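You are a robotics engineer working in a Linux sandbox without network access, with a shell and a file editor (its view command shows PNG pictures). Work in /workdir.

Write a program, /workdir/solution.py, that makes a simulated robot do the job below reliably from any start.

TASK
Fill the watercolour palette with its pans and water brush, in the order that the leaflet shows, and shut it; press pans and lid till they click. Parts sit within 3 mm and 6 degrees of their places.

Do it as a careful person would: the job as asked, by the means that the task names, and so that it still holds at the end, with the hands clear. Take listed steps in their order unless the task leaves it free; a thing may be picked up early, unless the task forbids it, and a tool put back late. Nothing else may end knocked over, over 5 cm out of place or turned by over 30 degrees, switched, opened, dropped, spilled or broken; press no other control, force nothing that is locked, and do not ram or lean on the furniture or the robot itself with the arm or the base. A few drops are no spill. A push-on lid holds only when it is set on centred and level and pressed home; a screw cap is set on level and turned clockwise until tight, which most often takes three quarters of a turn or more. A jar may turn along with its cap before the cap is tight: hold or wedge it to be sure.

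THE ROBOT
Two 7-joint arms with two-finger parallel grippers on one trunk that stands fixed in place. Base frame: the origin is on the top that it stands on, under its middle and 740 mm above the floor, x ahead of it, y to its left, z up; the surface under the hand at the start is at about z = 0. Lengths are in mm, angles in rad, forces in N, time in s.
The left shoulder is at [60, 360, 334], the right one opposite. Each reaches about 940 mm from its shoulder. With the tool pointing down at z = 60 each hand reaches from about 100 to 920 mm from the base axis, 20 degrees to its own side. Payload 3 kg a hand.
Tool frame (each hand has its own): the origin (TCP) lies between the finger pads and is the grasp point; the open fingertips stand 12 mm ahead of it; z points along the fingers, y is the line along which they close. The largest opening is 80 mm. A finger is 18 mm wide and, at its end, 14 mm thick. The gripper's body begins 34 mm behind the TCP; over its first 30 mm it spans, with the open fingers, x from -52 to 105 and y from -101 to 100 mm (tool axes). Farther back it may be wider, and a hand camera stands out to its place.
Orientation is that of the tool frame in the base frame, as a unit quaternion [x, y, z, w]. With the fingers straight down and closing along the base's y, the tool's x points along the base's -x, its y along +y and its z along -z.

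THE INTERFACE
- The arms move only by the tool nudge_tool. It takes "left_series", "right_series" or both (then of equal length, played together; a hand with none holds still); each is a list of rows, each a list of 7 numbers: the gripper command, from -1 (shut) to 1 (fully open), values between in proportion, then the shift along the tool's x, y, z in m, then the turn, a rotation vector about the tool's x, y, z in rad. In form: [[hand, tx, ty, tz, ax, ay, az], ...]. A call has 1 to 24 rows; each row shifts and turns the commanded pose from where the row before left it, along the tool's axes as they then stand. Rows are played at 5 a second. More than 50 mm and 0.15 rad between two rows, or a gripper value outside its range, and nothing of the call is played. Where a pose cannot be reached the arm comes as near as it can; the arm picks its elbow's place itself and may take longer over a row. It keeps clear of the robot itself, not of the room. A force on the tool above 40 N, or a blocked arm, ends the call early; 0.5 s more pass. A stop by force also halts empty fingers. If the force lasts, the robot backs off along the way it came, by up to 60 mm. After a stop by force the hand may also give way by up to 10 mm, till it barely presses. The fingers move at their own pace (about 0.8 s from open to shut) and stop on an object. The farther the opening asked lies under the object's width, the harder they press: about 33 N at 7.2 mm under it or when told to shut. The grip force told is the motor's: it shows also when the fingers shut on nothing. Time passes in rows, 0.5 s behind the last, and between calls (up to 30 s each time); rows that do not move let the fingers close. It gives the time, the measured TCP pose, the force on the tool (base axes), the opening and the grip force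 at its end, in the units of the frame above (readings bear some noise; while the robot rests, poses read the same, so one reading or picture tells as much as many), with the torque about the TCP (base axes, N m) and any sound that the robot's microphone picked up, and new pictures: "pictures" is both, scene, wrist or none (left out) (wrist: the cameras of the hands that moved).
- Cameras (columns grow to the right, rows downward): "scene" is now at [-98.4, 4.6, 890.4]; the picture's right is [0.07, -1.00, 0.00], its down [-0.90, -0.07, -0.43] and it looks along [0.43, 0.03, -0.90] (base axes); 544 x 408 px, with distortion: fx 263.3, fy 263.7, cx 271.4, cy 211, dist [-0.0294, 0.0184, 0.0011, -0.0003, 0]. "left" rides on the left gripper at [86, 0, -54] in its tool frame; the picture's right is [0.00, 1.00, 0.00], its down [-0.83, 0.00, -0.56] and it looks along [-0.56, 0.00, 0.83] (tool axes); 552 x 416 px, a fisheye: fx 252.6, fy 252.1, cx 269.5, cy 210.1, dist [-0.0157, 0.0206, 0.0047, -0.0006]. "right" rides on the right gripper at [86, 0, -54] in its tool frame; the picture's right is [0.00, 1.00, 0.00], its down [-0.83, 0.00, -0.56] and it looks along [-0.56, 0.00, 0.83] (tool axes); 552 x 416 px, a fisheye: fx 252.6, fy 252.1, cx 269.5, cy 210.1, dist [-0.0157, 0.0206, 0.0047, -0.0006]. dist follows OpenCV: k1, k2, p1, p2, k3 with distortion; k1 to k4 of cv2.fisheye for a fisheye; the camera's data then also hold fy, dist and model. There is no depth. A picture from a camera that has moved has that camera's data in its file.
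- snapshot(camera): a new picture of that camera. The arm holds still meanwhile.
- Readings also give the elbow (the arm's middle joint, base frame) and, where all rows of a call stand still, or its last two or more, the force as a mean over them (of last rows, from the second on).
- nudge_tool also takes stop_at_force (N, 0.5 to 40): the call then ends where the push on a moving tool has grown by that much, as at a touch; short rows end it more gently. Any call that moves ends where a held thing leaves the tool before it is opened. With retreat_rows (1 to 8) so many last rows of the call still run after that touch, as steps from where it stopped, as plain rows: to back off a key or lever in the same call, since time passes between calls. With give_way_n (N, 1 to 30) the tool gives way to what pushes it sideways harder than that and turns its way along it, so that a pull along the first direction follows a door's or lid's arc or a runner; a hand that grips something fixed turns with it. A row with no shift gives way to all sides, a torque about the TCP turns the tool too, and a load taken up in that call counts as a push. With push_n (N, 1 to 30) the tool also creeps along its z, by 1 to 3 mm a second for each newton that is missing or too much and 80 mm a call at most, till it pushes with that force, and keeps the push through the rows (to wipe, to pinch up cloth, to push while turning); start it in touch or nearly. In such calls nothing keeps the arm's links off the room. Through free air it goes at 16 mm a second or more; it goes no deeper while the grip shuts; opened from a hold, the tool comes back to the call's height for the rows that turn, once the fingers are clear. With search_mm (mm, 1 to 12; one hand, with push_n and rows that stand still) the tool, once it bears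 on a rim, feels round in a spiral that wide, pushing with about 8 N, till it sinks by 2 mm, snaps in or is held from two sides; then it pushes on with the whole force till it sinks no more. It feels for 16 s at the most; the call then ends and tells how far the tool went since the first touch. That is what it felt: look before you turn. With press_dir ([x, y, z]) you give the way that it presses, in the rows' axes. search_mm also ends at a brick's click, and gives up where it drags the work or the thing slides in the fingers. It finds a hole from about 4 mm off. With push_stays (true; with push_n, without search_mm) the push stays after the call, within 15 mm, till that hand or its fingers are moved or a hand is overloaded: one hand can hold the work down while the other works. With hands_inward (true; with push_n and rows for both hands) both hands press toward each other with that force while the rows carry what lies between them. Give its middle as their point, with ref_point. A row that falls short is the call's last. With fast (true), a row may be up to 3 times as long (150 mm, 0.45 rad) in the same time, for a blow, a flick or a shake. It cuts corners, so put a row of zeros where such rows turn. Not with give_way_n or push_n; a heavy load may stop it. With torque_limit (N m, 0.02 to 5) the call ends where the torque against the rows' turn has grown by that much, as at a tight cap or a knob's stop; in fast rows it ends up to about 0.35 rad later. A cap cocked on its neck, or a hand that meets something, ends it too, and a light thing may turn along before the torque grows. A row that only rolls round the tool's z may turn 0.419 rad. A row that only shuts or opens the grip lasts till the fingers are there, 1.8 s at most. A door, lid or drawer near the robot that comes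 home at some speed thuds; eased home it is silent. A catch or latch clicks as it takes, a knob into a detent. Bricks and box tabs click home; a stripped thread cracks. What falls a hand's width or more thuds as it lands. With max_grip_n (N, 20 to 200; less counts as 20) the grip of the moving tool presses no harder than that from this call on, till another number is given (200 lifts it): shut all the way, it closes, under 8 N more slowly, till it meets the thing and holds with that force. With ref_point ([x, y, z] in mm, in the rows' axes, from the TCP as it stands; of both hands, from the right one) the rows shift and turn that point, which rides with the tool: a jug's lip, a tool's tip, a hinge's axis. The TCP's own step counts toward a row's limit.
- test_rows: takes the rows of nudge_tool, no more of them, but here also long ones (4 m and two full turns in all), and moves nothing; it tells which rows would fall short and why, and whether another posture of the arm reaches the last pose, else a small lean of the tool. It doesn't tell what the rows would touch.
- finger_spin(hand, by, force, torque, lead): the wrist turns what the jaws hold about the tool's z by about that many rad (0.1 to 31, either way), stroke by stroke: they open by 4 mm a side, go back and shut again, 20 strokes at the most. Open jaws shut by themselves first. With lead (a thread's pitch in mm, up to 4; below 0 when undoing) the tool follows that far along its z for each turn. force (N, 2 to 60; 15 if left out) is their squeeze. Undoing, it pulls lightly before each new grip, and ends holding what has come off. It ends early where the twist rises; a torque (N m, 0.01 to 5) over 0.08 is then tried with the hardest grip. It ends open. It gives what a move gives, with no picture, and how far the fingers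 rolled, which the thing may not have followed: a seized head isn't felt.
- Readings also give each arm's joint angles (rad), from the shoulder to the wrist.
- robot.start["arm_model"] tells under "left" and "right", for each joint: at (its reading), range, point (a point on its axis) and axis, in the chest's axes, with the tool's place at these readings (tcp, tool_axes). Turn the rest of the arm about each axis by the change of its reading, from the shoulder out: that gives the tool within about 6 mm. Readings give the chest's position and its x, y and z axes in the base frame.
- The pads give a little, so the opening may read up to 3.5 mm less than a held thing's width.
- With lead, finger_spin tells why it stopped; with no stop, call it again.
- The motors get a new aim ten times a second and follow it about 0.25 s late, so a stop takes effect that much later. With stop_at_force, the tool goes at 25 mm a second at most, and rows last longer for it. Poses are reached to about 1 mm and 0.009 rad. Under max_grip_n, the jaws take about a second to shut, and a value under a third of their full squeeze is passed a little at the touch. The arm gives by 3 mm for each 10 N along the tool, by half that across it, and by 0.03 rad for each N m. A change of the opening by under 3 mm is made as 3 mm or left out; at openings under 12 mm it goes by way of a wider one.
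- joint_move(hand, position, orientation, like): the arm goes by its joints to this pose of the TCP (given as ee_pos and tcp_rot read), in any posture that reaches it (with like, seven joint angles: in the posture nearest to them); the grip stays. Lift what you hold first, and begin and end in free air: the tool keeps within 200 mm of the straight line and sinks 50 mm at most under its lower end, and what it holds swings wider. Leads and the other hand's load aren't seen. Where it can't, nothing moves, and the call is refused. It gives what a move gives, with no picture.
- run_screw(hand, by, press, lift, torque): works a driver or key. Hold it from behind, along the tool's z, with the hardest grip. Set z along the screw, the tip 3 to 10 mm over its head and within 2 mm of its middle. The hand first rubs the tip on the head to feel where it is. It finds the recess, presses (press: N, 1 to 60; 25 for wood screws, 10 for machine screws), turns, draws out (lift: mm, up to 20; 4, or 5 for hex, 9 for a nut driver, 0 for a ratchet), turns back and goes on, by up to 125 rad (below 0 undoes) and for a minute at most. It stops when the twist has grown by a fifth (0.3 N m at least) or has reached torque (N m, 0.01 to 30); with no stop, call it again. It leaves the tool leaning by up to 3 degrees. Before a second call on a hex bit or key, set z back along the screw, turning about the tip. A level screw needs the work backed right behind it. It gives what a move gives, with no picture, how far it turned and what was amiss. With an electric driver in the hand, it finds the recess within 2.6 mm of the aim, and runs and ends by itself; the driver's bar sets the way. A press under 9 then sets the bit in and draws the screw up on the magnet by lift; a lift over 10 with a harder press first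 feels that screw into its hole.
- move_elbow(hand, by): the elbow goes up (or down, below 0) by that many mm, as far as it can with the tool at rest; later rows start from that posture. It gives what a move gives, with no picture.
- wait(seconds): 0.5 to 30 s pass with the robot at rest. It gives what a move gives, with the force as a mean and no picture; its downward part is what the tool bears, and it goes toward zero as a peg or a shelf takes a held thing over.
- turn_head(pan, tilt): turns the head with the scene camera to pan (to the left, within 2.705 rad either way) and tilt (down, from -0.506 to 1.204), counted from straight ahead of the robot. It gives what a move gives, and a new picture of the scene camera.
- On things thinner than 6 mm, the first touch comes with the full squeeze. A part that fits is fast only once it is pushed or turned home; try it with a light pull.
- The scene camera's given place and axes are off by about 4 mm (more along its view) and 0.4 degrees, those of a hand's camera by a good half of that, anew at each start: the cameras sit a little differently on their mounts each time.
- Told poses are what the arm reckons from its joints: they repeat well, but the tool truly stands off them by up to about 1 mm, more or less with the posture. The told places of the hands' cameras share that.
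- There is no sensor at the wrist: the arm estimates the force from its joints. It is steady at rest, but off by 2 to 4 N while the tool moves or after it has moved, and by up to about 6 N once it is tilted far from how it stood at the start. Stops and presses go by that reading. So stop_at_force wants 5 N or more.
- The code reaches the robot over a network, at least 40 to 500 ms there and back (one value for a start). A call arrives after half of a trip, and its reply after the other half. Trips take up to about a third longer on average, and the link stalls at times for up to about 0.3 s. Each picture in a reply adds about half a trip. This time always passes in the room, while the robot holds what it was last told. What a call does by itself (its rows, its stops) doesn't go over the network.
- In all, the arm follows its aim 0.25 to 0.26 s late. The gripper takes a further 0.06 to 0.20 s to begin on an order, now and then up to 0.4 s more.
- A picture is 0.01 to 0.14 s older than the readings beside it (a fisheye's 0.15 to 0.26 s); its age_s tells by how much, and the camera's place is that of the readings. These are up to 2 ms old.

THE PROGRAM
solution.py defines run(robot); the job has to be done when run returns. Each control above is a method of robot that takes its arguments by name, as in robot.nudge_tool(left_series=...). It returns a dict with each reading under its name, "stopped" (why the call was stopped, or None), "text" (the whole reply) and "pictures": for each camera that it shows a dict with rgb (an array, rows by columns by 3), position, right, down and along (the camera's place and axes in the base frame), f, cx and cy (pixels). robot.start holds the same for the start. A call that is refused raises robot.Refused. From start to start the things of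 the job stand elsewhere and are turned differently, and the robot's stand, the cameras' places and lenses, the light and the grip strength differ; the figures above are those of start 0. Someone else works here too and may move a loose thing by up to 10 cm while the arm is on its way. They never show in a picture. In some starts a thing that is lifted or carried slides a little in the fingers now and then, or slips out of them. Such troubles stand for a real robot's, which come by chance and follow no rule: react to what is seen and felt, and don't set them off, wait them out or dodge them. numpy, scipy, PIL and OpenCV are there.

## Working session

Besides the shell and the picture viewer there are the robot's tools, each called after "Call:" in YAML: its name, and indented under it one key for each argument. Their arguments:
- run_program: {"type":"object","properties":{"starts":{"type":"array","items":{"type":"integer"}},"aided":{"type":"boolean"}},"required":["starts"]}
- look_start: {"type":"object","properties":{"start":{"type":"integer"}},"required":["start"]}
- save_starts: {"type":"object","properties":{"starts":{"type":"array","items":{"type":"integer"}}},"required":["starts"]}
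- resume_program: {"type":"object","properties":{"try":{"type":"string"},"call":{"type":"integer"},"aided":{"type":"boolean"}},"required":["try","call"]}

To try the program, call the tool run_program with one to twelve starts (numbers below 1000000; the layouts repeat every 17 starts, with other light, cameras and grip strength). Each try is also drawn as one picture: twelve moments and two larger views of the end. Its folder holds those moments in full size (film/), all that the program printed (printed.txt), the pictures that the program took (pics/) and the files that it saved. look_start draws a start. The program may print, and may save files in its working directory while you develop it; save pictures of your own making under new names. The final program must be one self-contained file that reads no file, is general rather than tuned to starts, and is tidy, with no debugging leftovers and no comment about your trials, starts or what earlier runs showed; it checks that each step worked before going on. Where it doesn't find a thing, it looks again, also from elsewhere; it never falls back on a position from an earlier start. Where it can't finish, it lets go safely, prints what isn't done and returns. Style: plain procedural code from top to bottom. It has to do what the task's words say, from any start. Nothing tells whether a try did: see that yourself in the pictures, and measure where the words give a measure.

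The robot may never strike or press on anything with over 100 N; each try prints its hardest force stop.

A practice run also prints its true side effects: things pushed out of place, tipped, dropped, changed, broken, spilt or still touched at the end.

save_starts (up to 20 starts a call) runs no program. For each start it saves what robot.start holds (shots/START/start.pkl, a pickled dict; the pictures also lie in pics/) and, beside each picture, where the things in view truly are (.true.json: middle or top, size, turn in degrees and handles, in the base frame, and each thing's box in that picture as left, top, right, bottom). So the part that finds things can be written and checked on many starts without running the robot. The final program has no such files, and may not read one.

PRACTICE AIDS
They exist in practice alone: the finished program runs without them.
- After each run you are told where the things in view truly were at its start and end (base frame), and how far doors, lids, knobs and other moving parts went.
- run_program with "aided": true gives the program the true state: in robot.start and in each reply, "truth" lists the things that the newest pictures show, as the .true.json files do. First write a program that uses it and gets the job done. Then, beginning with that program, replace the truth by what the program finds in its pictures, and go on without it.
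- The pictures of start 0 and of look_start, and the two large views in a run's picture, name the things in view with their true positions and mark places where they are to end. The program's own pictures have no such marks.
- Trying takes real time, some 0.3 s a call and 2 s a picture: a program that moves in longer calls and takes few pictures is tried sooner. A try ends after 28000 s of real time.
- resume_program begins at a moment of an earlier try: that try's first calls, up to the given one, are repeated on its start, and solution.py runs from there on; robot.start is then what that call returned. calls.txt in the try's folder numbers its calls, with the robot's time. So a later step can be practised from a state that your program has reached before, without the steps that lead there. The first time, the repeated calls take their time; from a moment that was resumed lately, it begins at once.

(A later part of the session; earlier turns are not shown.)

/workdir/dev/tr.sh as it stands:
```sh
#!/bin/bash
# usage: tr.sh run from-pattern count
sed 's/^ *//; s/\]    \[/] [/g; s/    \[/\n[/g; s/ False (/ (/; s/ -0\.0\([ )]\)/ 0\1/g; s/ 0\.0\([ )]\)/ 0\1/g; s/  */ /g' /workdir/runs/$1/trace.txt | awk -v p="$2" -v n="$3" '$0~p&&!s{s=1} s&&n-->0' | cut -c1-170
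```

```bash
cd /workdir/dev; ./tr.sh 020_start13 'DONE brush' 30 | cut -c1-250; echo; ./tr.sh 020_start5 'DONE brush' 50| cut -c1-200; echo;  ./tr.sh 020_start13 'DONE pan 4' 30 | grep -v ^press | cut -c1-200 | head -20
```

```text
DONE brush 413.5
plan lid right 0.2 [307.55 138.44 26.15 -0. -0. 1.57] 80 [211.85 141.97 29.11 -0. 0. 1.58] [pic 63 call 385] refit palette 0.83 (211.5 142.3 10.7 | -0.1 0.1 yaw 0.5)
[pic 64 call 389] refit lid 0.98 (310.0 139.8 14.9 | -0.2 0 yaw -0.1)
[pic 65 call 392] refit lid 0.94 (310.0 140.0 14.8 | -0.3 0 yaw -0.1)
held lid 59.4 True (0.0 0.5 10.9 | 179.8 0 yaw 90.0)
[pic 66 call 397] grip lid 0.8 122 (0.1 0.5 0 | -0.3 0 yaw 0.3)
[pic 67 call 401] grip lid 0.9 137 (-0.0 0.1 0.2 | 0.2 0 yaw 0.1)
[pic 68 call 404] grip lid 0.86 132 (-0.0 0 -0.0 | 0 0 yaw 0)
sink (0, 0, 0) [ 0.487 0.554 5.831 -0.004 0.011 -0.005] [1.5, 0.2, 4.7] sink (0, 1, 0) [ 0.596 -0.846 6.034 0.005 0.005 -0.004] [1.9, -2.2, 5.5] sink (0, -1, 0) [ 0.679 0
press [212.0, 142.1, 31.2] [0.2, -1.1, 1.7] False
press [212.1, 142.3, 30.8] [0.4, -1.1, 3.7] False
press [212.2, 142.4, 30.4] [-0.4, -2.5, 5.7] False
press [212.2, 142.5, 30.4] [-0.7, -3.1, 6.8] False
press [212.0, 142.1, 29.2] [-1.2, -4.4, 8.2] True
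[pic 69 call 438] refit lid 0.93 (211.5 142.3 18.1 | -0.1 0 yaw 0.4)
sits lid (-0.0 0 -0.6 | 0 -0.1 yaw -0.1)
DONE lid 466.5
The palette is filled and shut.

DONE brush 551.6
plan lid right 2.52 [356.2 403.33 27.52 0.14 -0.04 1.58] 80 [260.28 405.87 30.86 0.13 0. 1.58] [pic 80 call 513] refit palette 0.82 (260.0 393.0 10.9 | 0 0.2 yaw 0.3)
[pic 81 call 517] refit lid 0.9 (359.4 390.8 14.8 | 0 0 yaw 0.1)
plan lid right 3.5 [359.41 418.77 27.73 0.26 0. 1.57] 80 [259.93 420.96 31.79 0.26 0. 1.58] [pic 82 call 524] refit palette 0.84 (259.8 393.9 10.2 | -0.1 0 yaw 0.2)
[pic 83 call 528] refit lid 0.83 (359.5 388.9 14.9 | 0 0 yaw 0.1)
refit lid 0.85 (359.5 390.7 14.6 | -0.2 0 yaw 0.1)
[pic 84 call 531] refit lid 0.77 (359.3 389.3 15.0 | -0.2 0.1 yaw 0.1)
refit lid 0.78 (359.4 390.7 14.8 | -0.2 0.1 yaw 0.1)
held lid 59.6 True (0.0 27.7 13.2 | -164.9 0 yaw 90.0)
[pic 85 call 536] grip lid 0.7 78 (0.0 0 0.4 | -0.4 0 yaw 0.1)
[pic 86 call 540] grip lid 0.71 80 (0.1 0 0.1 | 0.2 0 yaw 0)
[pic 87 call 543] grip lid 0.65 73 (-0.0 0 0.1 | 0.2 0 yaw 0)
sink (0, 0, 0) [ 0.328 -0.089 5.24 -0.012 0.001 -0.001] [-2.0, 2.8, 1.5] press [259.8, 420.2, 33.3] [-2.1, 0.0, 0.6] False
press [259.9, 420.4, 33.1] [-2.9, -4.2, 2.1] False
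press [259.9, 420.4, 32.9] [-2.1, -0.7, 3.1] False
press [260.0, 420.4, 32.4] [-2.3, -1.5, 4.3] False
press [260.0, 420.4, 32.4] [-2.8, -3.0, 5.6] False
press [260.1, 420.5, 32.3] [-3.3, -5.6, 8.6] False
press [260.1, 420.6, 32.2] [-3.6, -6.8, 10.6] False
press [260.2, 420.7, 32.2] [-3.9, -7.8, 12.0] False
press [260.2, 420.9, 32.1] [-4.4, -9.9, 15.5] False
press [260.1, 421.1, 32.1] [-5.0, -11.9, 19.2] False
[pic 88 call 566] refit lid 0.76 (260.4 394.2 19.5 | -0.1 0 yaw 0.2)
sits lid (0.6 0.2 1.4 | 0 0 yaw -0.1)
fingertips 0.15400664384231533
DONE lid 605.0
The palette is filled and shut.

DONE pan 4 188.2
plan pan 5 right 1.24 [315.71 -63.42 26.03 -0.52 -0.05 1.66] 45 [218.61 119.05 31.94 -0.52 -0. 1.57] [pic 29 call 181] refit pan 5 1.0 (318.1 -63.5 11.9 | 0 0 yaw -175.1)
[pic 30 call 184] refit pan 5 0.95 (317.6 -63.6 11.9 | 0 0 yaw -175.1)
held pan 5 28.9 True (-0.0 -1.3 13.7 | -149.8 0 yaw -90.0)
[pic 31 call 189] grip pan 5 1.0 40 (-0.0 0 0 | 0 0.0 yaw 0)
[pic 32 call 193] grip pan 5 1.0 40 (-0.0 0.1 0 | 0 0.0 yaw 0)
refit palette 0.75 (210.7 142.4 11.4 | 0.1 0 yaw 0.1)
[pic 33 call 196] grip pan 5 1.0 40 (-0.0 -0.1 0 | 0 0.0 yaw 0)
refit palette 0.83 (210.8 142.5 10.9 | 0.1 0 yaw 0)
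sink (0, 0, 0) [ 0.019 -0.225 1.469 -0.002 -0.004 -0.006] [-0.8, 1.1, 2.2] press [219.4, 118.0, 33.5] [-0.9, 0.5, 3.9] False
[pic 34 call 213] refit palette 0.77 (210.8 142.7 11.2 | 0.1 0 yaw 0.2)
refit pan 5 0.91 (217.9 116.0 20.7 | -8.5 1.3 yaw -179.3)
plan pan 5 right 4.3 [218.16 115.85 32.95 -0.02 0.02 1.58] 45 None
[pic 35 call 218] refit pan 5 0.92 (217.8 116.0 18.6 | 0 0 yaw -179.3)
[pic 36 call 221] refit pan 5 0.91 (219.5 116.0 18.5 | 0 0 yaw -179.8)
held pan 5 28.8 True (0.0 2.5 11.6 | 172.5 0 yaw -90.0)
down pan 5 [227.57 -24.15 24.61 0.13 0. 1.57] [pic 37 call 232] refit pan 5 1.0 (228.7 -21.5 11.9 | 0 0 yaw -179.6)
plan pan 5 right 1.24 [228.65 -19.53 25.77 -0.52 -0. 1.58] 45 [218.67 119.66 32. -0.52 -0. 1.57] [pic 38 call 238] refit pan 5 1.0 (228.9 -20.9 11.9 | 0 0 yaw -178.5)
[pic 39 call 241] refit pan 5 0.97 (228.9 -20.8 11.9 | 0 0 yaw -179.1)
held pan 5 28.9 True (0.0 -1.6 14.0 | -150.3 0 yaw -90.0)
```

```bash
cd /workdir/dev; ./tr.sh 020_start9 'DONE pan 4' 100 | awk '/DONE pan 5/{print; exit} /sink/{s=1} s' | cut -c1-200; echo; ./tr.sh 020_start9 'DONE pan 6' 30 | awk '/DONE pan 7/{print; exit} /sink/{s=1} s' | cut -c1-200
```

```text
sink (0, 0, 0) [ 0.105 0.487 1.135 0. 0.001 -0.004] [1.5, 1.0, 3.1] press [269.2, 218.5, 32.9] [1.2, 0.2, 4.5] False
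press [269.2, 218.6, 32.9] [0.8, -1.3, 7.0] False
press [269.2, 218.6, 32.8] [0.1, -0.1, 8.6] False
press [269.3, 218.7, 32.7] [-0.9, -2.9, 14.2] False
press [269.4, 218.7, 32.6] [-1.6, -4.4, 17.0] False
press [269.3, 218.7, 31.9] [-2.8, -6.7, 20.4] False
press [269.3, 218.9, 31.8] [-3.5, -9.6, 26.5] False
press [269.4, 219.1, 31.8] [-4.7, -13.3, 33.9] False
[pic 45 call 298] refit palette 0.68 (261.6 242.8 12.3 | 0.3 0 yaw -0.3)
refit pan 5 0.97 (268.6 218.4 19.8 | 0 0 yaw -0.4)
sits pan 5 (-0.6 0.6 0.6 | -0.3 0 yaw -0.2)
fingertips -0.4202665850036098
DONE pan 5 351.5

sink (0, 0, 0) [ 0.396 0.069 1.847 0.002 0.007 -0.005] [0.2, 0.5, 4.7] press [269.8, 169.3, 33.0] [-0.3, -1.5, 7.0] False
press [269.9, 169.4, 32.9] [-1.0, -3.8, 12.6] False
press [269.9, 169.5, 32.8] [-1.5, -5.2, 15.6] False
press [270.0, 169.6, 32.7] [-2.0, -6.3, 18.0] False
press [269.8, 169.5, 32.0] [-2.5, -8.7, 18.9] False
press [269.9, 169.6, 32.0] [-1.2, -5.7, 19.8] False
press [269.9, 169.7, 31.9] [-1.7, -8.2, 25.2] False
press [269.9, 169.9, 31.9] [-3.0, -11.9, 33.5] False
[pic 63 call 417] refit palette 0.63 (262.1 244.1 12.4 | 0 0 yaw -0.2)
refit pan 7 0.88 (269.8 169.2 19.8 | 0 -0.0 yaw 179.2)
sits pan 7 (0.2 0.2 0.5 | 0 0 yaw 179.4)
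DONE pan 7 477.0
```

```bash
cd /workdir/dev; wc -l parts/*; cat parts/00_head.py parts/50_move.py
```

```text
   48 parts/00_head.py
   64 parts/10_geo.py
  164 parts/20_cam.py
   96 parts/30_models.py
  346 parts/40_find.py
  209 parts/50_move.py
  159 parts/60_plan.py
  360 parts/70_steps.py
 1446 total
"""Fills a pocket watercolour palette in the order of its leaflet, lays the brush in and shuts the lid.

Lengths are in mm and angles in rad. A thing's frame has its origin in its middle, z up, and x along the
line on which the fingers close when they set it in place. A hand's pose is [x, y, z, tilt about x, tilt
about y, yaw], with all angles zero when the fingers point down and close along the base's y. A grip is
the frame of a held thing in the tool's frame. A step that goes wrong raises RuntimeError.
"""
from contextlib import suppress
from functools import lru_cache
from itertools import islice, product
from types import SimpleNamespace

import cv2
import numpy as np
from scipy.optimize import minimize
from scipy.spatial.transform import Rotation

UP = np.array([0.0, 0.0, 1.0])
DOWN = np.diag([-1.0, 1.0, -1.0])

# The parts of the kit, and where they sit in the palette.
PAN, PAINT = np.array([30.0, 19.0, 12.0]), np.array([13.68, 8.2, 5.7])
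BRUSH, COLLAR = np.array([12.0, 166.0, 12.0]), (-34.8, -17.3)
REST, REST_Y = np.array([26.0, 10.0, 17.0]), 38.0
LID, BOARD = np.array([60.0, 188.0, 20.0]), np.array([250.0, 460.0, 6.0])
PALETTE = np.array([60.0, 188.0, 10.0])
PALETTE_STEPS = (((27.0, 91.0), 5.0), ((28.8, 93.7), 1.8), ((28.2, 93.7), -5.0))
WELL, WELL_X, WELL_YS = (30.7, 19.7), 7.8, 25.0 * np.arange(3, -4, -1)
TROUGH, TROUGH_X = (13.0, 171.6), -17.0
PANS = [f'pan {k + 1}' for k in range(len(WELL_YS))]
ORDER = PANS + ['brush', 'lid']
SIZES = {**dict.fromkeys(PANS, PAN), 'brush': BRUSH, 'lid': LID, 'palette': PALETTE}
HOMES = {**{name: (WELL_X, y, 7.0) for name, y in zip(PANS, WELL_YS)}, 'brush': (TROUGH_X, 0, 7.0), 'lid': (0, 0, 8.0)}

# Weights for red, green and blue that bring out the parts' colours.
GOLD, SLATE = np.array([0.74, 0.21, -0.95]), np.array([-0.9, 0.0, 0.9])
TEAL, GREY = np.array([-1.0, 0.4, 0.6]), np.ones(3) / 3

# Each arm has the middle of its yaw's range, a lane (x, least y, greatest y) along which it turns freely,
# and a posture in which it is parked.
RIGHT = SimpleNamespace(hand='right', side=-1, yaw=0.785, lane=(330, -150, 340), posture=[0.7, 0, 0, 1.9, 0, 1.2, 0.7])
LEFT = SimpleNamespace(hand='left', side=1, yaw=-0.785, lane=(385, -100, 800),
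                       posture=[0, -0.5, -1.05, 2.55, -0.55, 0.95, -0.75])
SHOULDER, FOOT_RADIUS = np.array([60.0, 360.0, 334.0]), 99.0
UPPER_ARM, FOREARM, WRIST_OFFSET, HAND_LENGTH = 326.6, 392.8, 88.0, 207.0
PAD = (8.75, 9.8, -5.0, 9.8)
CAMERA_PLACE, CAMERA_AXES = (86.0, 0.0, -54.0), np.array([[0, 1, 0], [-0.8269, 0, -0.5623], [-0.5623, 0, 0.8269]])
OPEN, TRAVEL_HEIGHT, LEANS = 80.0, 40.0, np.radians(np.arange(-22.5, 53, 7.5))


# ---------------------------------------------------------------- moving the arms

def tool_frame(pose):
    return frame(pose[:3], turn([pose[3], pose[4], 0]) @ turn([0, 0, pose[5]]) @ DOWN)


def middle_yaw(arm, place):
    return np.arctan2(place[1] - arm.side * SHOULDER[1], place[0] - SHOULDER[0]) + arm.yaw


def pose_for(arm, tool):
    tilt = tilt_to(-tool[:3, 2])
    yaw = heading(turn(-tilt) @ tool[:3, :3] @ DOWN)
    return np.r_[tool[:3, 3], tilt[:2], wrap(yaw, middle_yaw(arm, apply(tool, -HAND_LENGTH * UP)))]


def lifted(pose, height):
    return pose + [0, 0, height, 0, 0, 0]


def backed(pose, distance):
    return pose - np.r_[tool_frame(pose)[:3, 2] * distance, 0, 0, 0]


def strain(arm, tool):
    """0 where the arm reaches a tool frame with ease, 1 at the limits of its joints and infinite beyond them."""
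    wrist = apply(tool, -HAND_LENGTH * UP)
    span = wrist - SHOULDER * [1, arm.side, 1]
    ahead = span @ tool[:3, 2]
    aside = np.sqrt(span @ span - ahead ** 2) - WRIST_OFFSET
    stretch = np.hypot(ahead, aside)
    margin = min(stretch - 230, 712 - stretch)
    if margin >= 0:
        bend = np.arctan2(aside, ahead) - np.arccos((FOREARM ** 2 + stretch ** 2 - UPPER_ARM ** 2) / (2 * FOREARM * stretch))
        margin = min(margin, 100 * (bend + 0.2), 60 * (2.75 - abs(pose_for(arm, tool)[5] - middle_yaw(arm, wrist))))
    return max(0.0, 1 - margin / 30) ** 2 if margin >= 0 else np.inf


@lru_cache
def hand_points(opening):
    points = []
    for (low, high), step in zip(hand_boxes(opening), (7, 7, 9, 9, 12, 40, 12, 40, 12)):
        points += product(*[np.linspace(a, b, 2 + int((b - a) / step)) for a, b in zip(low[:2], high[:2])],
                          (low[2], high[2] - 10, high[2]))
    return np.array(points)


def loaded_points(job):
    """Points on the hand and on what it holds, in the tool's frame."""
    if not job.held:
        return hand_points(round(job.opening))
    return np.vstack([hand_points(round(width(job))), apply(job.grip, corners(SIZES[job.held]))])


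def room(job, tool, points, boxes=()):
    """How far points of the tool stay from the table, the leaflet, the arms' feet and the boxes."""
    points = apply(tool, points)
    gaps = [points[:, 2].min() + 1.5,
            np.hypot(points[:, 0] - SHOULDER[0], np.abs(points[:, 1]) - SHOULDER[1]).min() - FOOT_RADIUS]
    if job.leaflet is not None:
        gaps.append(before_leaflet(job.leaflet, points).min() - 6)
    low = points[points[:, 2] < 60]
    return min(gaps + [box_distance(low, T, size).min() for T, size in boxes if len(low)])


def raised(pose, points, height=TRAVEL_HEIGHT):
    return lifted(pose, max(0, height - apply(tool_frame(pose), points)[:, 2].min()))


def measured(job):
    """The tool's frame by the last reading, shifted to agree with the camera's place at the last picture."""
    hand = job.arm.hand
    return frame(job.reading[hand + '_ee_pos'] + job.drift, Rotation.from_quat(job.reading[hand + '_tcp_rot']).as_matrix())


def width(job):
    return job.reading[job.arm.hand + '_gripper_width']


def force(job):
    return np.array(job.reading[job.arm.hand + '_force'])


def poses_along(start, way, step, angle):
    poses = [start]
    for goal in way:
        change = goal - poses[-1]
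        count = int(max(np.linalg.norm(change[:3]) / step, np.linalg.norm(change[3:]) / angle)) + 1
        poses += list(np.linspace(poses[-1], goal, count + 1)[1:])
    return poses


def rows_along(job, way, step, angle):
    frames = [tool_frame(pose) for pose in poses_along(job.pose, way, step, angle)]
    changes = [np.linalg.inv(a) @ b for a, b in zip(frames, frames[1:])]
    return np.array([[2 * job.opening / OPEN - 1, *T[:3, 3] / 1000, *Rotation.from_matrix(T[:3, :3]).as_rotvec()]
                     for T in changes]).tolist()


def move(job, way, **options):
    """Plays the way and notes a click. Raises if the arm was stopped, fell short or lost what it held."""
    rows = rows_along(job, way, 30 if job.held else 45, 0.12)
    for first in range(0, len(rows), 24):
        job.reading = job.robot.nudge_tool(**{job.arm.hand + '_series': rows[first:first + 24]}, **options)
        job.clicked |= 'snap' in job.reading['text']
        stop = job.reading['stopped'] or 'the arm fell short' * ('out of reach' in job.reading['text'])
        if job.held and ('left the tool' in stop or width(job) < 0.7 * SIZES[job.held].min()):
            job.held, stop = None, 'it slipped out of the fingers'
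        if stop:
            job.pose = pose_for(job.arm, measured(job))
            raise RuntimeError(stop)
    job.pose = way[-1]


def aim(job, pose, **options):
    """Moves to a pose nearby, making up for how far the hand stands off its last order."""
    move(job, [job.pose + pose - pose_for(job.arm, measured(job))], **options)


def set_fingers(job, opening):
    job.opening = opening
    move(job, [job.pose])


def route(job, goal, then=()):
    """A way to the goal that passes over all things, straight or by the arm's lane, along which the arm can
    go and then go on. None if there is none."""
    points, arm = loaded_points(job), job.arm
    ends = [raised(job.pose, points), raised(goal, points)]
    lane = []
    for pose in ends:
        place = (arm.lane[0], np.clip(pose[1], *arm.lane[1:]), pose[2])
        yaw = np.clip(pose[5], middle_yaw(arm, place) - 2.6, middle_yaw(arm, place) + 2.6)
        lane.append(raised(np.array([*place, 0, 0, yaw]), points))
    ways = [(way, [tool_frame(pose) for pose in poses_along(way[0], way[1:], 20, 0.15)])
            for way in (ends, [ends[0], *lane, ends[1]])]
    for way, tools in sorted(ways, key=lambda way: sum(strain(arm, T) == np.inf for T in way[1])):
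        least = min(0, room(job, tools[0], points))
        if all(room(job, T, points) >= least and apply(T, points)[:, 2].min() > TRAVEL_HEIGHT - 6 for T in tools):
            with suppress(job.robot.Refused):
                rows = rows_along(job, [*way, goal, *then], 300, 0.8)
                if 'fall short' not in job.robot.test_rows(**{arm.hand + '_series': rows})['text']:
                    return [*way, goal]
    return None


def travel(job, goal):
    way = route(job, goal)
    if way is None:
        raise RuntimeError('there is no clear way for the arm')
    move(job, way)


def take_over(job, arm):
    job.arm, job.views = arm, []
    job.pose = pose_for(arm, measured(job))


def photograph(job):
    """A picture from the working hand, taken once the arm has come to rest."""
    hand = job.arm.hand
    job.reading = job.robot.wait(seconds=0.6)
    view = develop(job.robot.snapshot(camera=hand)['pictures'][hand], width(job))
    job.drift = view['tool'][:3, 3] - job.reading[hand + '_ee_pos']
    return view


def look(job):
    """A picture from the working hand, with the camera where it truly sits."""
    view = photograph(job)
    job.view = moved_view(view, frame(view['tool'][:3, :3] @ job.mounts[job.arm.hand]))
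    return job.view


def calibrate(job):
    """Measures how the camera sits on the hand, against one background after another till the fingers show well."""
    start = job.pose
    for tilt, yaw in product((0, -0.3, 0.3), (0, -0.4, 0.4)):
        move(job, [start + [0, 0, 0, 0, tilt, yaw]])
        error = mount_error(photograph(job))
        if error is not None:
            break
    job.mounts[job.arm.hand] = np.zeros(3) if error is None else error
    print('mount', job.arm.hand, error, tilt, yaw)  # dev


def park(job):
    """Takes the empty hand up and aside, and straightens out the arm's posture there. The right hand stays
    near the board: drawn in towards its shoulder, it would swing its elbow out to the wall."""
    arm, job.opening = job.arm, OPEN
    place = [250, 720, 290] if arm is LEFT else [430, job.board[1, 3] - 320, 430]
    with suppress(RuntimeError):
        move(job, route(job, np.r_[place, 0, 0, 0]) or [lifted(job.pose, place[2] - job.pose[2])])
    with suppress(job.robot.Refused):
        if measured(job)[2, 3] > place[2] - 50:
            job.reading = job.robot.joint_move(hand=arm.hand, position=place, orientation=[0, 1, 0, 0], like=arm.posture)


def use_arm(job, arm, afresh=False):
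    """Brings this arm in with its elbow well up, after parking the one that has worked so far."""
    if job.arm is not arm or afresh:
        park(job)
        take_over(job, arm)
    if job.reading[arm.hand + '_elbow'][2] < 420:
        job.reading = job.robot.move_elbow(hand=arm.hand, by=150)
    if arm.hand not in job.mounts:
        calibrate(job)
```

```bash
cd /workdir/dev; cat parts/70_steps.py
```

```text
# ---------------------------------------------------------------- looking round

def missing(job):
    return [name for name, T in job.places.items() if T is None]


def survey(job):
    """Looks over the table and at the leaflet from above the near edge, and finds what shows from there."""
    use_arm(job, RIGHT, afresh=True)
    views = []
    for y in (0, 170, 340):
        if job.board is None or y > job.board[1, 3] - 300:
            travel(job, np.array([300.0, y, 220, 0, 0, 0]))
            views.append(look(job))
    if job.board is None:
        job.board = find_board(job, views)
    if job.hues is None:
        job.leaflet, job.hues, job.barrel_first = study_leaflet(job, views)
    for name, before in list(job.places.items()):
        if refit(job, views, name) and name == 'palette':
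            job.places[name] = before
    return views


def study_leaflet(job, views):
    """Faces the leaflet from one place after another till two pictures agree on what it asks for."""
    views = list(views)
    for (x, tilt), y in product(((350, -0.5), (380, -0.35)), (-120, -180, -70, -150, -10, -240)):
        way = route(job, np.array([x, job.board[1, 3] + y, 180, 0, tilt, 0]))
        if way is None:
            continue
        move(job, way)
        views.append(look(job))
        leaflet = find_leaflet(views[:3] + views[3:][-1:])
        readings = [read_leaflet(view, leaflet) for view in views] if leaflet is not None else []
        readings = [reading for reading in readings if reading is not None]
        for (hues, barrel), (other_hues, other_barrel) in zip(readings, readings[1:]):
            if barrel == other_barrel and np.abs(wrap(hues - other_hues)).max() < 0.12:
                print('leaflet', len(views), brief(leaflet), np.degrees(hues).round(), barrel)  # dev
                return find_leaflet(views), dict(zip(PANS, hues + wrap(other_hues - hues) / 2)), barrel
    raise RuntimeError('the leaflet could not be read')


def search(job, wanted, near=None):
    """Surveys the table, then goes to where the camera sees most of the places and sides not seen yet, first of
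    all near the given spot, till the wanted things show."""
    views, frames, weights = survey(job), [], []
    for x, y in product(np.arange(-180, 181, 40), np.arange(-280, 281, 40)):
        outside = np.array([abs(x), abs(y)]) - BOARD[:2] / 2
        frames.append(job.board @ frame((x, y, 9)))
        weights.append(1 if outside.max() < 30 else 0.2)
        for yaw in np.arange(4) * np.pi / 2:
            frames.append(job.board @ frame((x, y, 9), turn([0, 0, yaw]) @ turn([0, np.pi / 2, 0])))
            fell_off = 0 < outside.max() < 30 and (outside > 0) * np.sign([x, y]) @ [np.cos(yaw), np.sin(yaw)] > 0.5
            weights.append(2 if fell_off else 0.1 * (outside.max() < 30))
    frames, weights = np.array(frames), np.array(weights)
    if near is not None:
        weights *= 1 + 30 * np.exp(-((frames[:, :2, 3] - near) ** 2).sum(axis=1) / 70 ** 2)
    for view in views:
        weights[paint_area(view, frames) > 150] *= 0.05
    lookouts = []
    for x, y, yaw in product(np.arange(-200, 161, 60), np.arange(-300, 301, 75), np.arange(8) * np.pi / 4):
        tool = frame(apply(job.board, (x, y, 125)), turn([0, 0, yaw]) @ DOWN)
        if room(job, tool, hand_points(OPEN)) > 15:
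            view = dict(moved_view(job.view, tool @ np.linalg.inv(job.view['tool'])), tool=tool, opening=OPEN)
            lookouts += [(arm, tool, paint_area(view, frames) > 150) for arm in (RIGHT, LEFT) if strain(arm, tool) < 0.3]
    for _ in range(30):
        if not set(wanted) & set(missing(job)):
            return
        gains = [weights[seen].sum() * (1 if arm is job.arm else 0.6) for arm, _, seen in lookouts]
        arm, tool, seen = lookouts.pop(int(np.argmax(gains)))
        use_arm(job, arm)
        job.opening = OPEN
        way = route(job, pose_for(arm, tool))
        print('lookout', arm.hand, np.round(pose_for(arm, tool), 1), round(max(gains), 1), way is not None)  # dev
        if way is not None:
            move(job, way)
            weights[seen] *= 0.15
            views.append(look(job))
            for name in missing(job):
                refit(job, views[-1:], name)
            for name in [name for name in missing(job) if name in PANS and name in wanted][:1]:
                job.places[name] = find_bare_pan(job, views, name)


# ---------------------------------------------------------------- handling things

def approach(job, name):
    """Chooses arm and grip, and brings the open hand over the thing. Returns the grip."""
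    def alike(a, b):
        return b is not None and np.abs((a - b) / [3, 3, 9, 0.05, 0.05, 0.05]).max() < 1

    plans = pick_plans(job, name)
    while plans:
        cost, arm, pose, opening, grip, home = min(plans, key=lambda plan: plan[0] + 0.5 * (plan[1] is not job.arm))
        use_arm(job, arm)
        job.opening = opening
        if not route(job, backed(pose, 65), [pose]):
            plans = [plan for plan in plans if plan[1] is not arm or not alike(pose, plan[2])]
        elif home is not None and not can_reach_home(job, home):
            plans = [plan for plan in plans if plan[1] is not arm or not alike(home, plan[5])]
        else:
            print('plan', name, arm.hand, round(cost, 2), np.round(pose, 2), opening, None if home is None else np.round(home, 2))  # dev
            if name == 'lid' and home is not None:
                travel(job, lifted(home, 30))
                if not refit(job, [look(job)], 'palette'):
                    raise RuntimeError('the palette has been moved')
            job.tried.append(tool_frame(pose)[:3, 1])
            travel(job, backed(pose, 65))
            return grip
    raise RuntimeError(f'there is no way to take {name}')


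def can_reach_home(job, pose):
    """Whether the arm reaches a pose at the palette, with some room to spare towards its feet."""
    return route(job, lifted(pose, 30), [pose, pose - [2.5, 0, 0, 0, 0, 0]]) is not None


def pick_up(job, name):
    """Takes a thing and lifts it. False if it no longer lay as it had been seen, and nothing was touched."""
    grip, views = approach(job, name), []
    roll = np.linalg.inv(job.places[name]) @ tool_frame(job.pose) @ frame((0, 0, 65)) @ grip
    for back in (25, 0):
        views.append(look(job))
        unmoved = refit(job, views, name)
        job.views = (job.views[-3:] if unmoved else []) + views[-1:]
        if not unmoved or len(job.views) > len(views) and not refit(job, job.views, name):
            return False
        tool = job.places[name] @ roll @ np.linalg.inv(grip)
        pose = pose_for(job.arm, tool)
        if (np.abs(pose[3:] - job.pose[3:]).max() > 0.3 or strain(job.arm, tool) == np.inf
                or room(job, tool, hand_points(job.opening), obstacles(job, name)) < 0.5):
            return False
        aim(job, backed(pose, back), **({} if back else {'stop_at_force': 12}))
    job.views = []
    set_fingers(job, 0)
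    if width(job) < 0.7 * SIZES[name].min():
        raise RuntimeError(f'the fingers missed {name}')
    job.held, job.source, job.clicked = name, job.places[name] @ roll, False
    job.grip = np.linalg.inv(measured(job)) @ job.source
    job.grip[1, 3] = 0
    squared = abs(grip[1, 0]) > 0.99 and abs(width(job) + 1 - SIZES[name][0]) < 1.5
    if squared:
        job.grip[:3, :3] = turn(np.cross(job.grip[:3, 0] * np.sign(job.grip[1, 0]), [0, 1, 0])) @ job.grip[:3, :3]
    job.sure = name == 'brush' or squared and lies_level(job, name)
    print('   held', name, width(job), job.sure, brief(np.linalg.inv(job.grip)))  # dev
    job.places[name] = None
    lift_hand(job)
    return True


def lift_hand(job, height=TRAVEL_HEIGHT):
    move(job, [lifted(job.pose, 8), raised(lifted(job.pose, 8), loaded_points(job), height)])


def let_go(job, slack=9):
    """Opens the fingers a little where they are, and lifts the hand clear."""
    job.held = None
    set_fingers(job, min(OPEN, width(job) + slack))
    lift_hand(job, TRAVEL_HEIGHT + 15)


def put_down(job):
    """Sets the held thing down where it can be taken afresh."""
    name = job.held
    for pose in ways_down(job):
        way = route(job, raised(pose, loaded_points(job)), [pose])
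        if way is not None:
            print('down', name, np.round(pose, 2))  # dev
            move(job, way)
            move(job, [lifted(pose, 9)], stop_at_force=15)
            with suppress(RuntimeError):
                aim(job, pose, stop_at_force=8)
            T = measured(job) @ job.grip
            let_go(job)
            axis = 2 if T[2, 2] > 0.7 else np.abs(T[2, :3]).argmax()
            job.places[name] = frame(T[:3, 3], turn(-tilt_to(T[:3, axis] * np.sign(T[2, axis]))) @ T[:3, :3])
            refit(job, [look(job)], name)
            return
    raise RuntimeError(f'there is no place to set {name} down')


def watch(job):
    """Measures the palette and the held thing in one picture."""
    view = look(job)
    fit_grip(job, view)
    if job.held != 'lid' and not refit(job, [view], 'palette'):
        raise RuntimeError('the palette has been moved')


def press(job):
    """Pushes down, a third harder each time, till something clicks or the force is firm; then eases off.
    The hand gives way to the side meanwhile, so as not to drag the palette."""
    start, first = job.pose, force(job)
    with suppress(RuntimeError):
        for _ in range(12):
            if job.clicked or force(job)[2] > 28:
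                break
            depth = max(1.2, (measured(job)[2, 3] - job.pose[2]) / 3)
            move(job, [job.pose + np.r_[0.12 * (force(job) - first)[:2], -depth, 0, 0, 0]])
            print('   press', job.reading[job.arm.hand + '_ee_pos'], force(job), job.clicked)  # dev
        move(job, [0.3 * job.pose + 0.7 * np.r_[start[:2], measured(job)[2, 3], start[3:]]])


def sink_in(job, seat):
    """Lowers a pan or the lid, and feels about till it sinks past the rim."""
    name = job.held
    rim = 4.0 if name in PANS else 7.0
    offsets = [(0, 0, 0)] * (2 if name in PANS else 1) + [(0, 1, 0), (0, -1, 0), (0.8, 0, 0), (-0.8, 0, 0)]
    offsets += [(0, 0, 0.012), (0, 0, -0.012), (0, 2, 0), (0, -2, 0), *product((1.1, -1.1), (1.1, -1.1), (0,))]
    for x, y, yaw in offsets:
        pose = home_pose(job, job.arm, name, job.grip, seat @ level(x, y, 0, yaw))
        for gap in (rim + 3.5, rim + 1.8, rim - 3.3):
            aim(job, lifted(pose, gap))
        gap = measured(job)[2, 3] - pose[2]
        print('   sink', (x, y, yaw), np.round(pose_for(job.arm, measured(job)) - pose, 3), job.reading[job.arm.hand + '_force'])  # dev
        if job.clicked or gap < rim - 1.5:
            return
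        if name in PANS:
            view = look(job)
            refit(job, [view], 'palette')
            fit_grip(job, view, job.places['palette'][2, 3] + HOMES[name][2] + rim)
        move(job, [lifted(job.pose, gap - rim + 9)])
        if name in PANS and not fits_well(job.grip):
            break
    raise RuntimeError(f'{name} did not sink into its place')


def take_home(job):
    """Carries the held thing to the palette and leaves it there. False if this grip or arm won't do."""
    name = job.held
    if not (job.sure and ways_home(job, job.arm, name, job.grip)):
        return False
    fit_grip(job, look(job))
    for _, pose, seat in ways_home(job, job.arm, name, job.grip):
        way = route(job, raised(pose, loaded_points(job)), [pose])
        if way is not None:
            break
    else:
        return False
    move(job, way)
    for gap in {'brush': (12, 2, 0), 'lid': (21, 11)}.get(name, (10, 7)):
        watch(job)
        if name in PANS and not fits_well(job.grip):
            return False
        aim(job, lifted(home_pose(job, job.arm, name, job.grip, seat), gap), stop_at_force=15)
    if name != 'brush':
        sink_in(job, seat)
        press(job)
    let_go(job, 7 if name == 'brush' else 9)
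    job.places[name] = job.places['palette'] @ level(*HOMES[name], heading(seat))
    return True


def lies_home(job, name):
    T = np.linalg.inv(job.places['palette'] @ frame(HOMES[name])) @ job.places[name]
    along = T[0, 0] * (1 if job.barrel_first else -1) if name == 'brush' else abs(T[0, 0])
    return np.abs(T[:2, 3]).max() < 3 and abs(T[2, 3]) < 4 and along > 0.997 and T[2, 2] > 0.99


def settle(job, name):
    """Looks whether a thing lies in its place and, unless it has clicked there, presses on it with the fingertips.
    True if it clicks or already lies as deep as it goes."""
    for _, arm, pose in sorted(best_ways_home(job, name), key=lambda way: way[1] is not job.arm):
        use_arm(job, arm)
        if can_reach_home(job, pose):
            break
    else:
        raise RuntimeError(f'the hand cannot reach the place of {name}')
    job.opening = OPEN
    travel(job, lifted(pose, 35))
    views = [look(job)]
    if not ((name == 'lid' or refit(job, views, 'palette')) and refit(job, views, name) and lies_home(job, name)):
        return False
    print('   sits', name, brief(np.linalg.inv(job.places['palette'] @ frame(HOMES[name])) @ job.places[name]))  # dev
    if job.clicked or name == 'brush':
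        return True
    fingers = hand_points(0) @ tool_frame(pose)[:3, :3].T
    tips = fingers[fingers[:, 2] < fingers[:, 2].min() + 0.5].mean(axis=0)
    pose[:3] = apply(job.places['palette'], HOMES[name] + SIZES[name] * UP / 2) - tips
    set_fingers(job, 0)
    for gap in (9, -1.5):
        aim(job, lifted(pose, gap))
    gap = measured(job)[2, 3] - pose[2]
    print('   fingertips', gap)  # dev
    if gap < 2.8:
        press(job)
    lift_hand(job)
    return job.clicked or abs(gap) < 1


def lower(job):
    """Lowers the held thing where it is, till it touches."""
    move(job, [lifted(job.pose, -apply(measured(job), loaded_points(job))[:, 2].min())], stop_at_force=8)


def recover(job):
    """After a mishap: sets down what the hand still holds, unless that has clicked home, and lifts the hand."""
    for step in (lift_hand, put_down, put_down, lower):
        with suppress(RuntimeError):
            if job.held and not job.clicked:
                step(job)
    with suppress(RuntimeError):
        let_go(job)


def bring_home(job, name):
    """Takes one thing to its place, by way of the board where it needs another grip or arm."""
    job.tried, job.regrips, job.clicked, unsettled = [], 0, False, False
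    for _ in range(24):
        thing = name
        try:
            if {name, 'palette'} & set(missing(job)):
                search(job, [name, 'palette'], job.pose[:2])
            if {name, 'palette'} & set(missing(job)):
                break
            if lies_home(job, name) and not unsettled:
                unsettled = not settle(job, name)
                if unsettled:
                    continue
                del job.places[name]
                job.done.append(name)
                print('DONE', name, job.reading['t'])  # dev
                return
            thing, unsettled = hindrance(job, name) or name, False
            if pick_up(job, thing) and (thing != name or not take_home(job)):
                put_down(job)
                job.tried, job.regrips = [], job.regrips + 1
        except RuntimeError as trouble:
            print(f'{thing}: {trouble}; looking again')
            recover(job)
            job.places[thing] = job.places[name] = None
    raise RuntimeError(f'{name} could not be brought home')


# ---------------------------------------------------------------- the job

def run(robot):
    job = SimpleNamespace(robot=robot, reading=robot.start, arm=RIGHT, opening=OPEN, mounts={}, drift=np.zeros(3),
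                          clicked=False, leaflet=None, board=None, hues=None, rests=[], held=None, done=[],
                          places=dict.fromkeys(['palette', 'lid', 'brush', *PANS]))
    try:
        take_over(job, RIGHT)
        move(job, [np.r_[350, job.pose[1:]]])
        take_over(job, LEFT)
        search(job, list(job.places))
        if job.places['brush'] is not None:
            job.rests = [(job.places['brush'] @ frame((0, y, -9.5)), REST) for y in (REST_Y, -REST_Y)]
        for name in ORDER:
            bring_home(job, name)
    except (RuntimeError, robot.Refused) as trouble:
        print(f'Stopped: {trouble}')
    with suppress(RuntimeError, robot.Refused):
        if job.held:
            recover(job)
        lift_hand(job, 2 * TRAVEL_HEIGHT)
    left = [name for name in ORDER if name not in job.done]
    print('Not done: ' + ', '.join(left) if left else 'The palette is filled and shut.')
```

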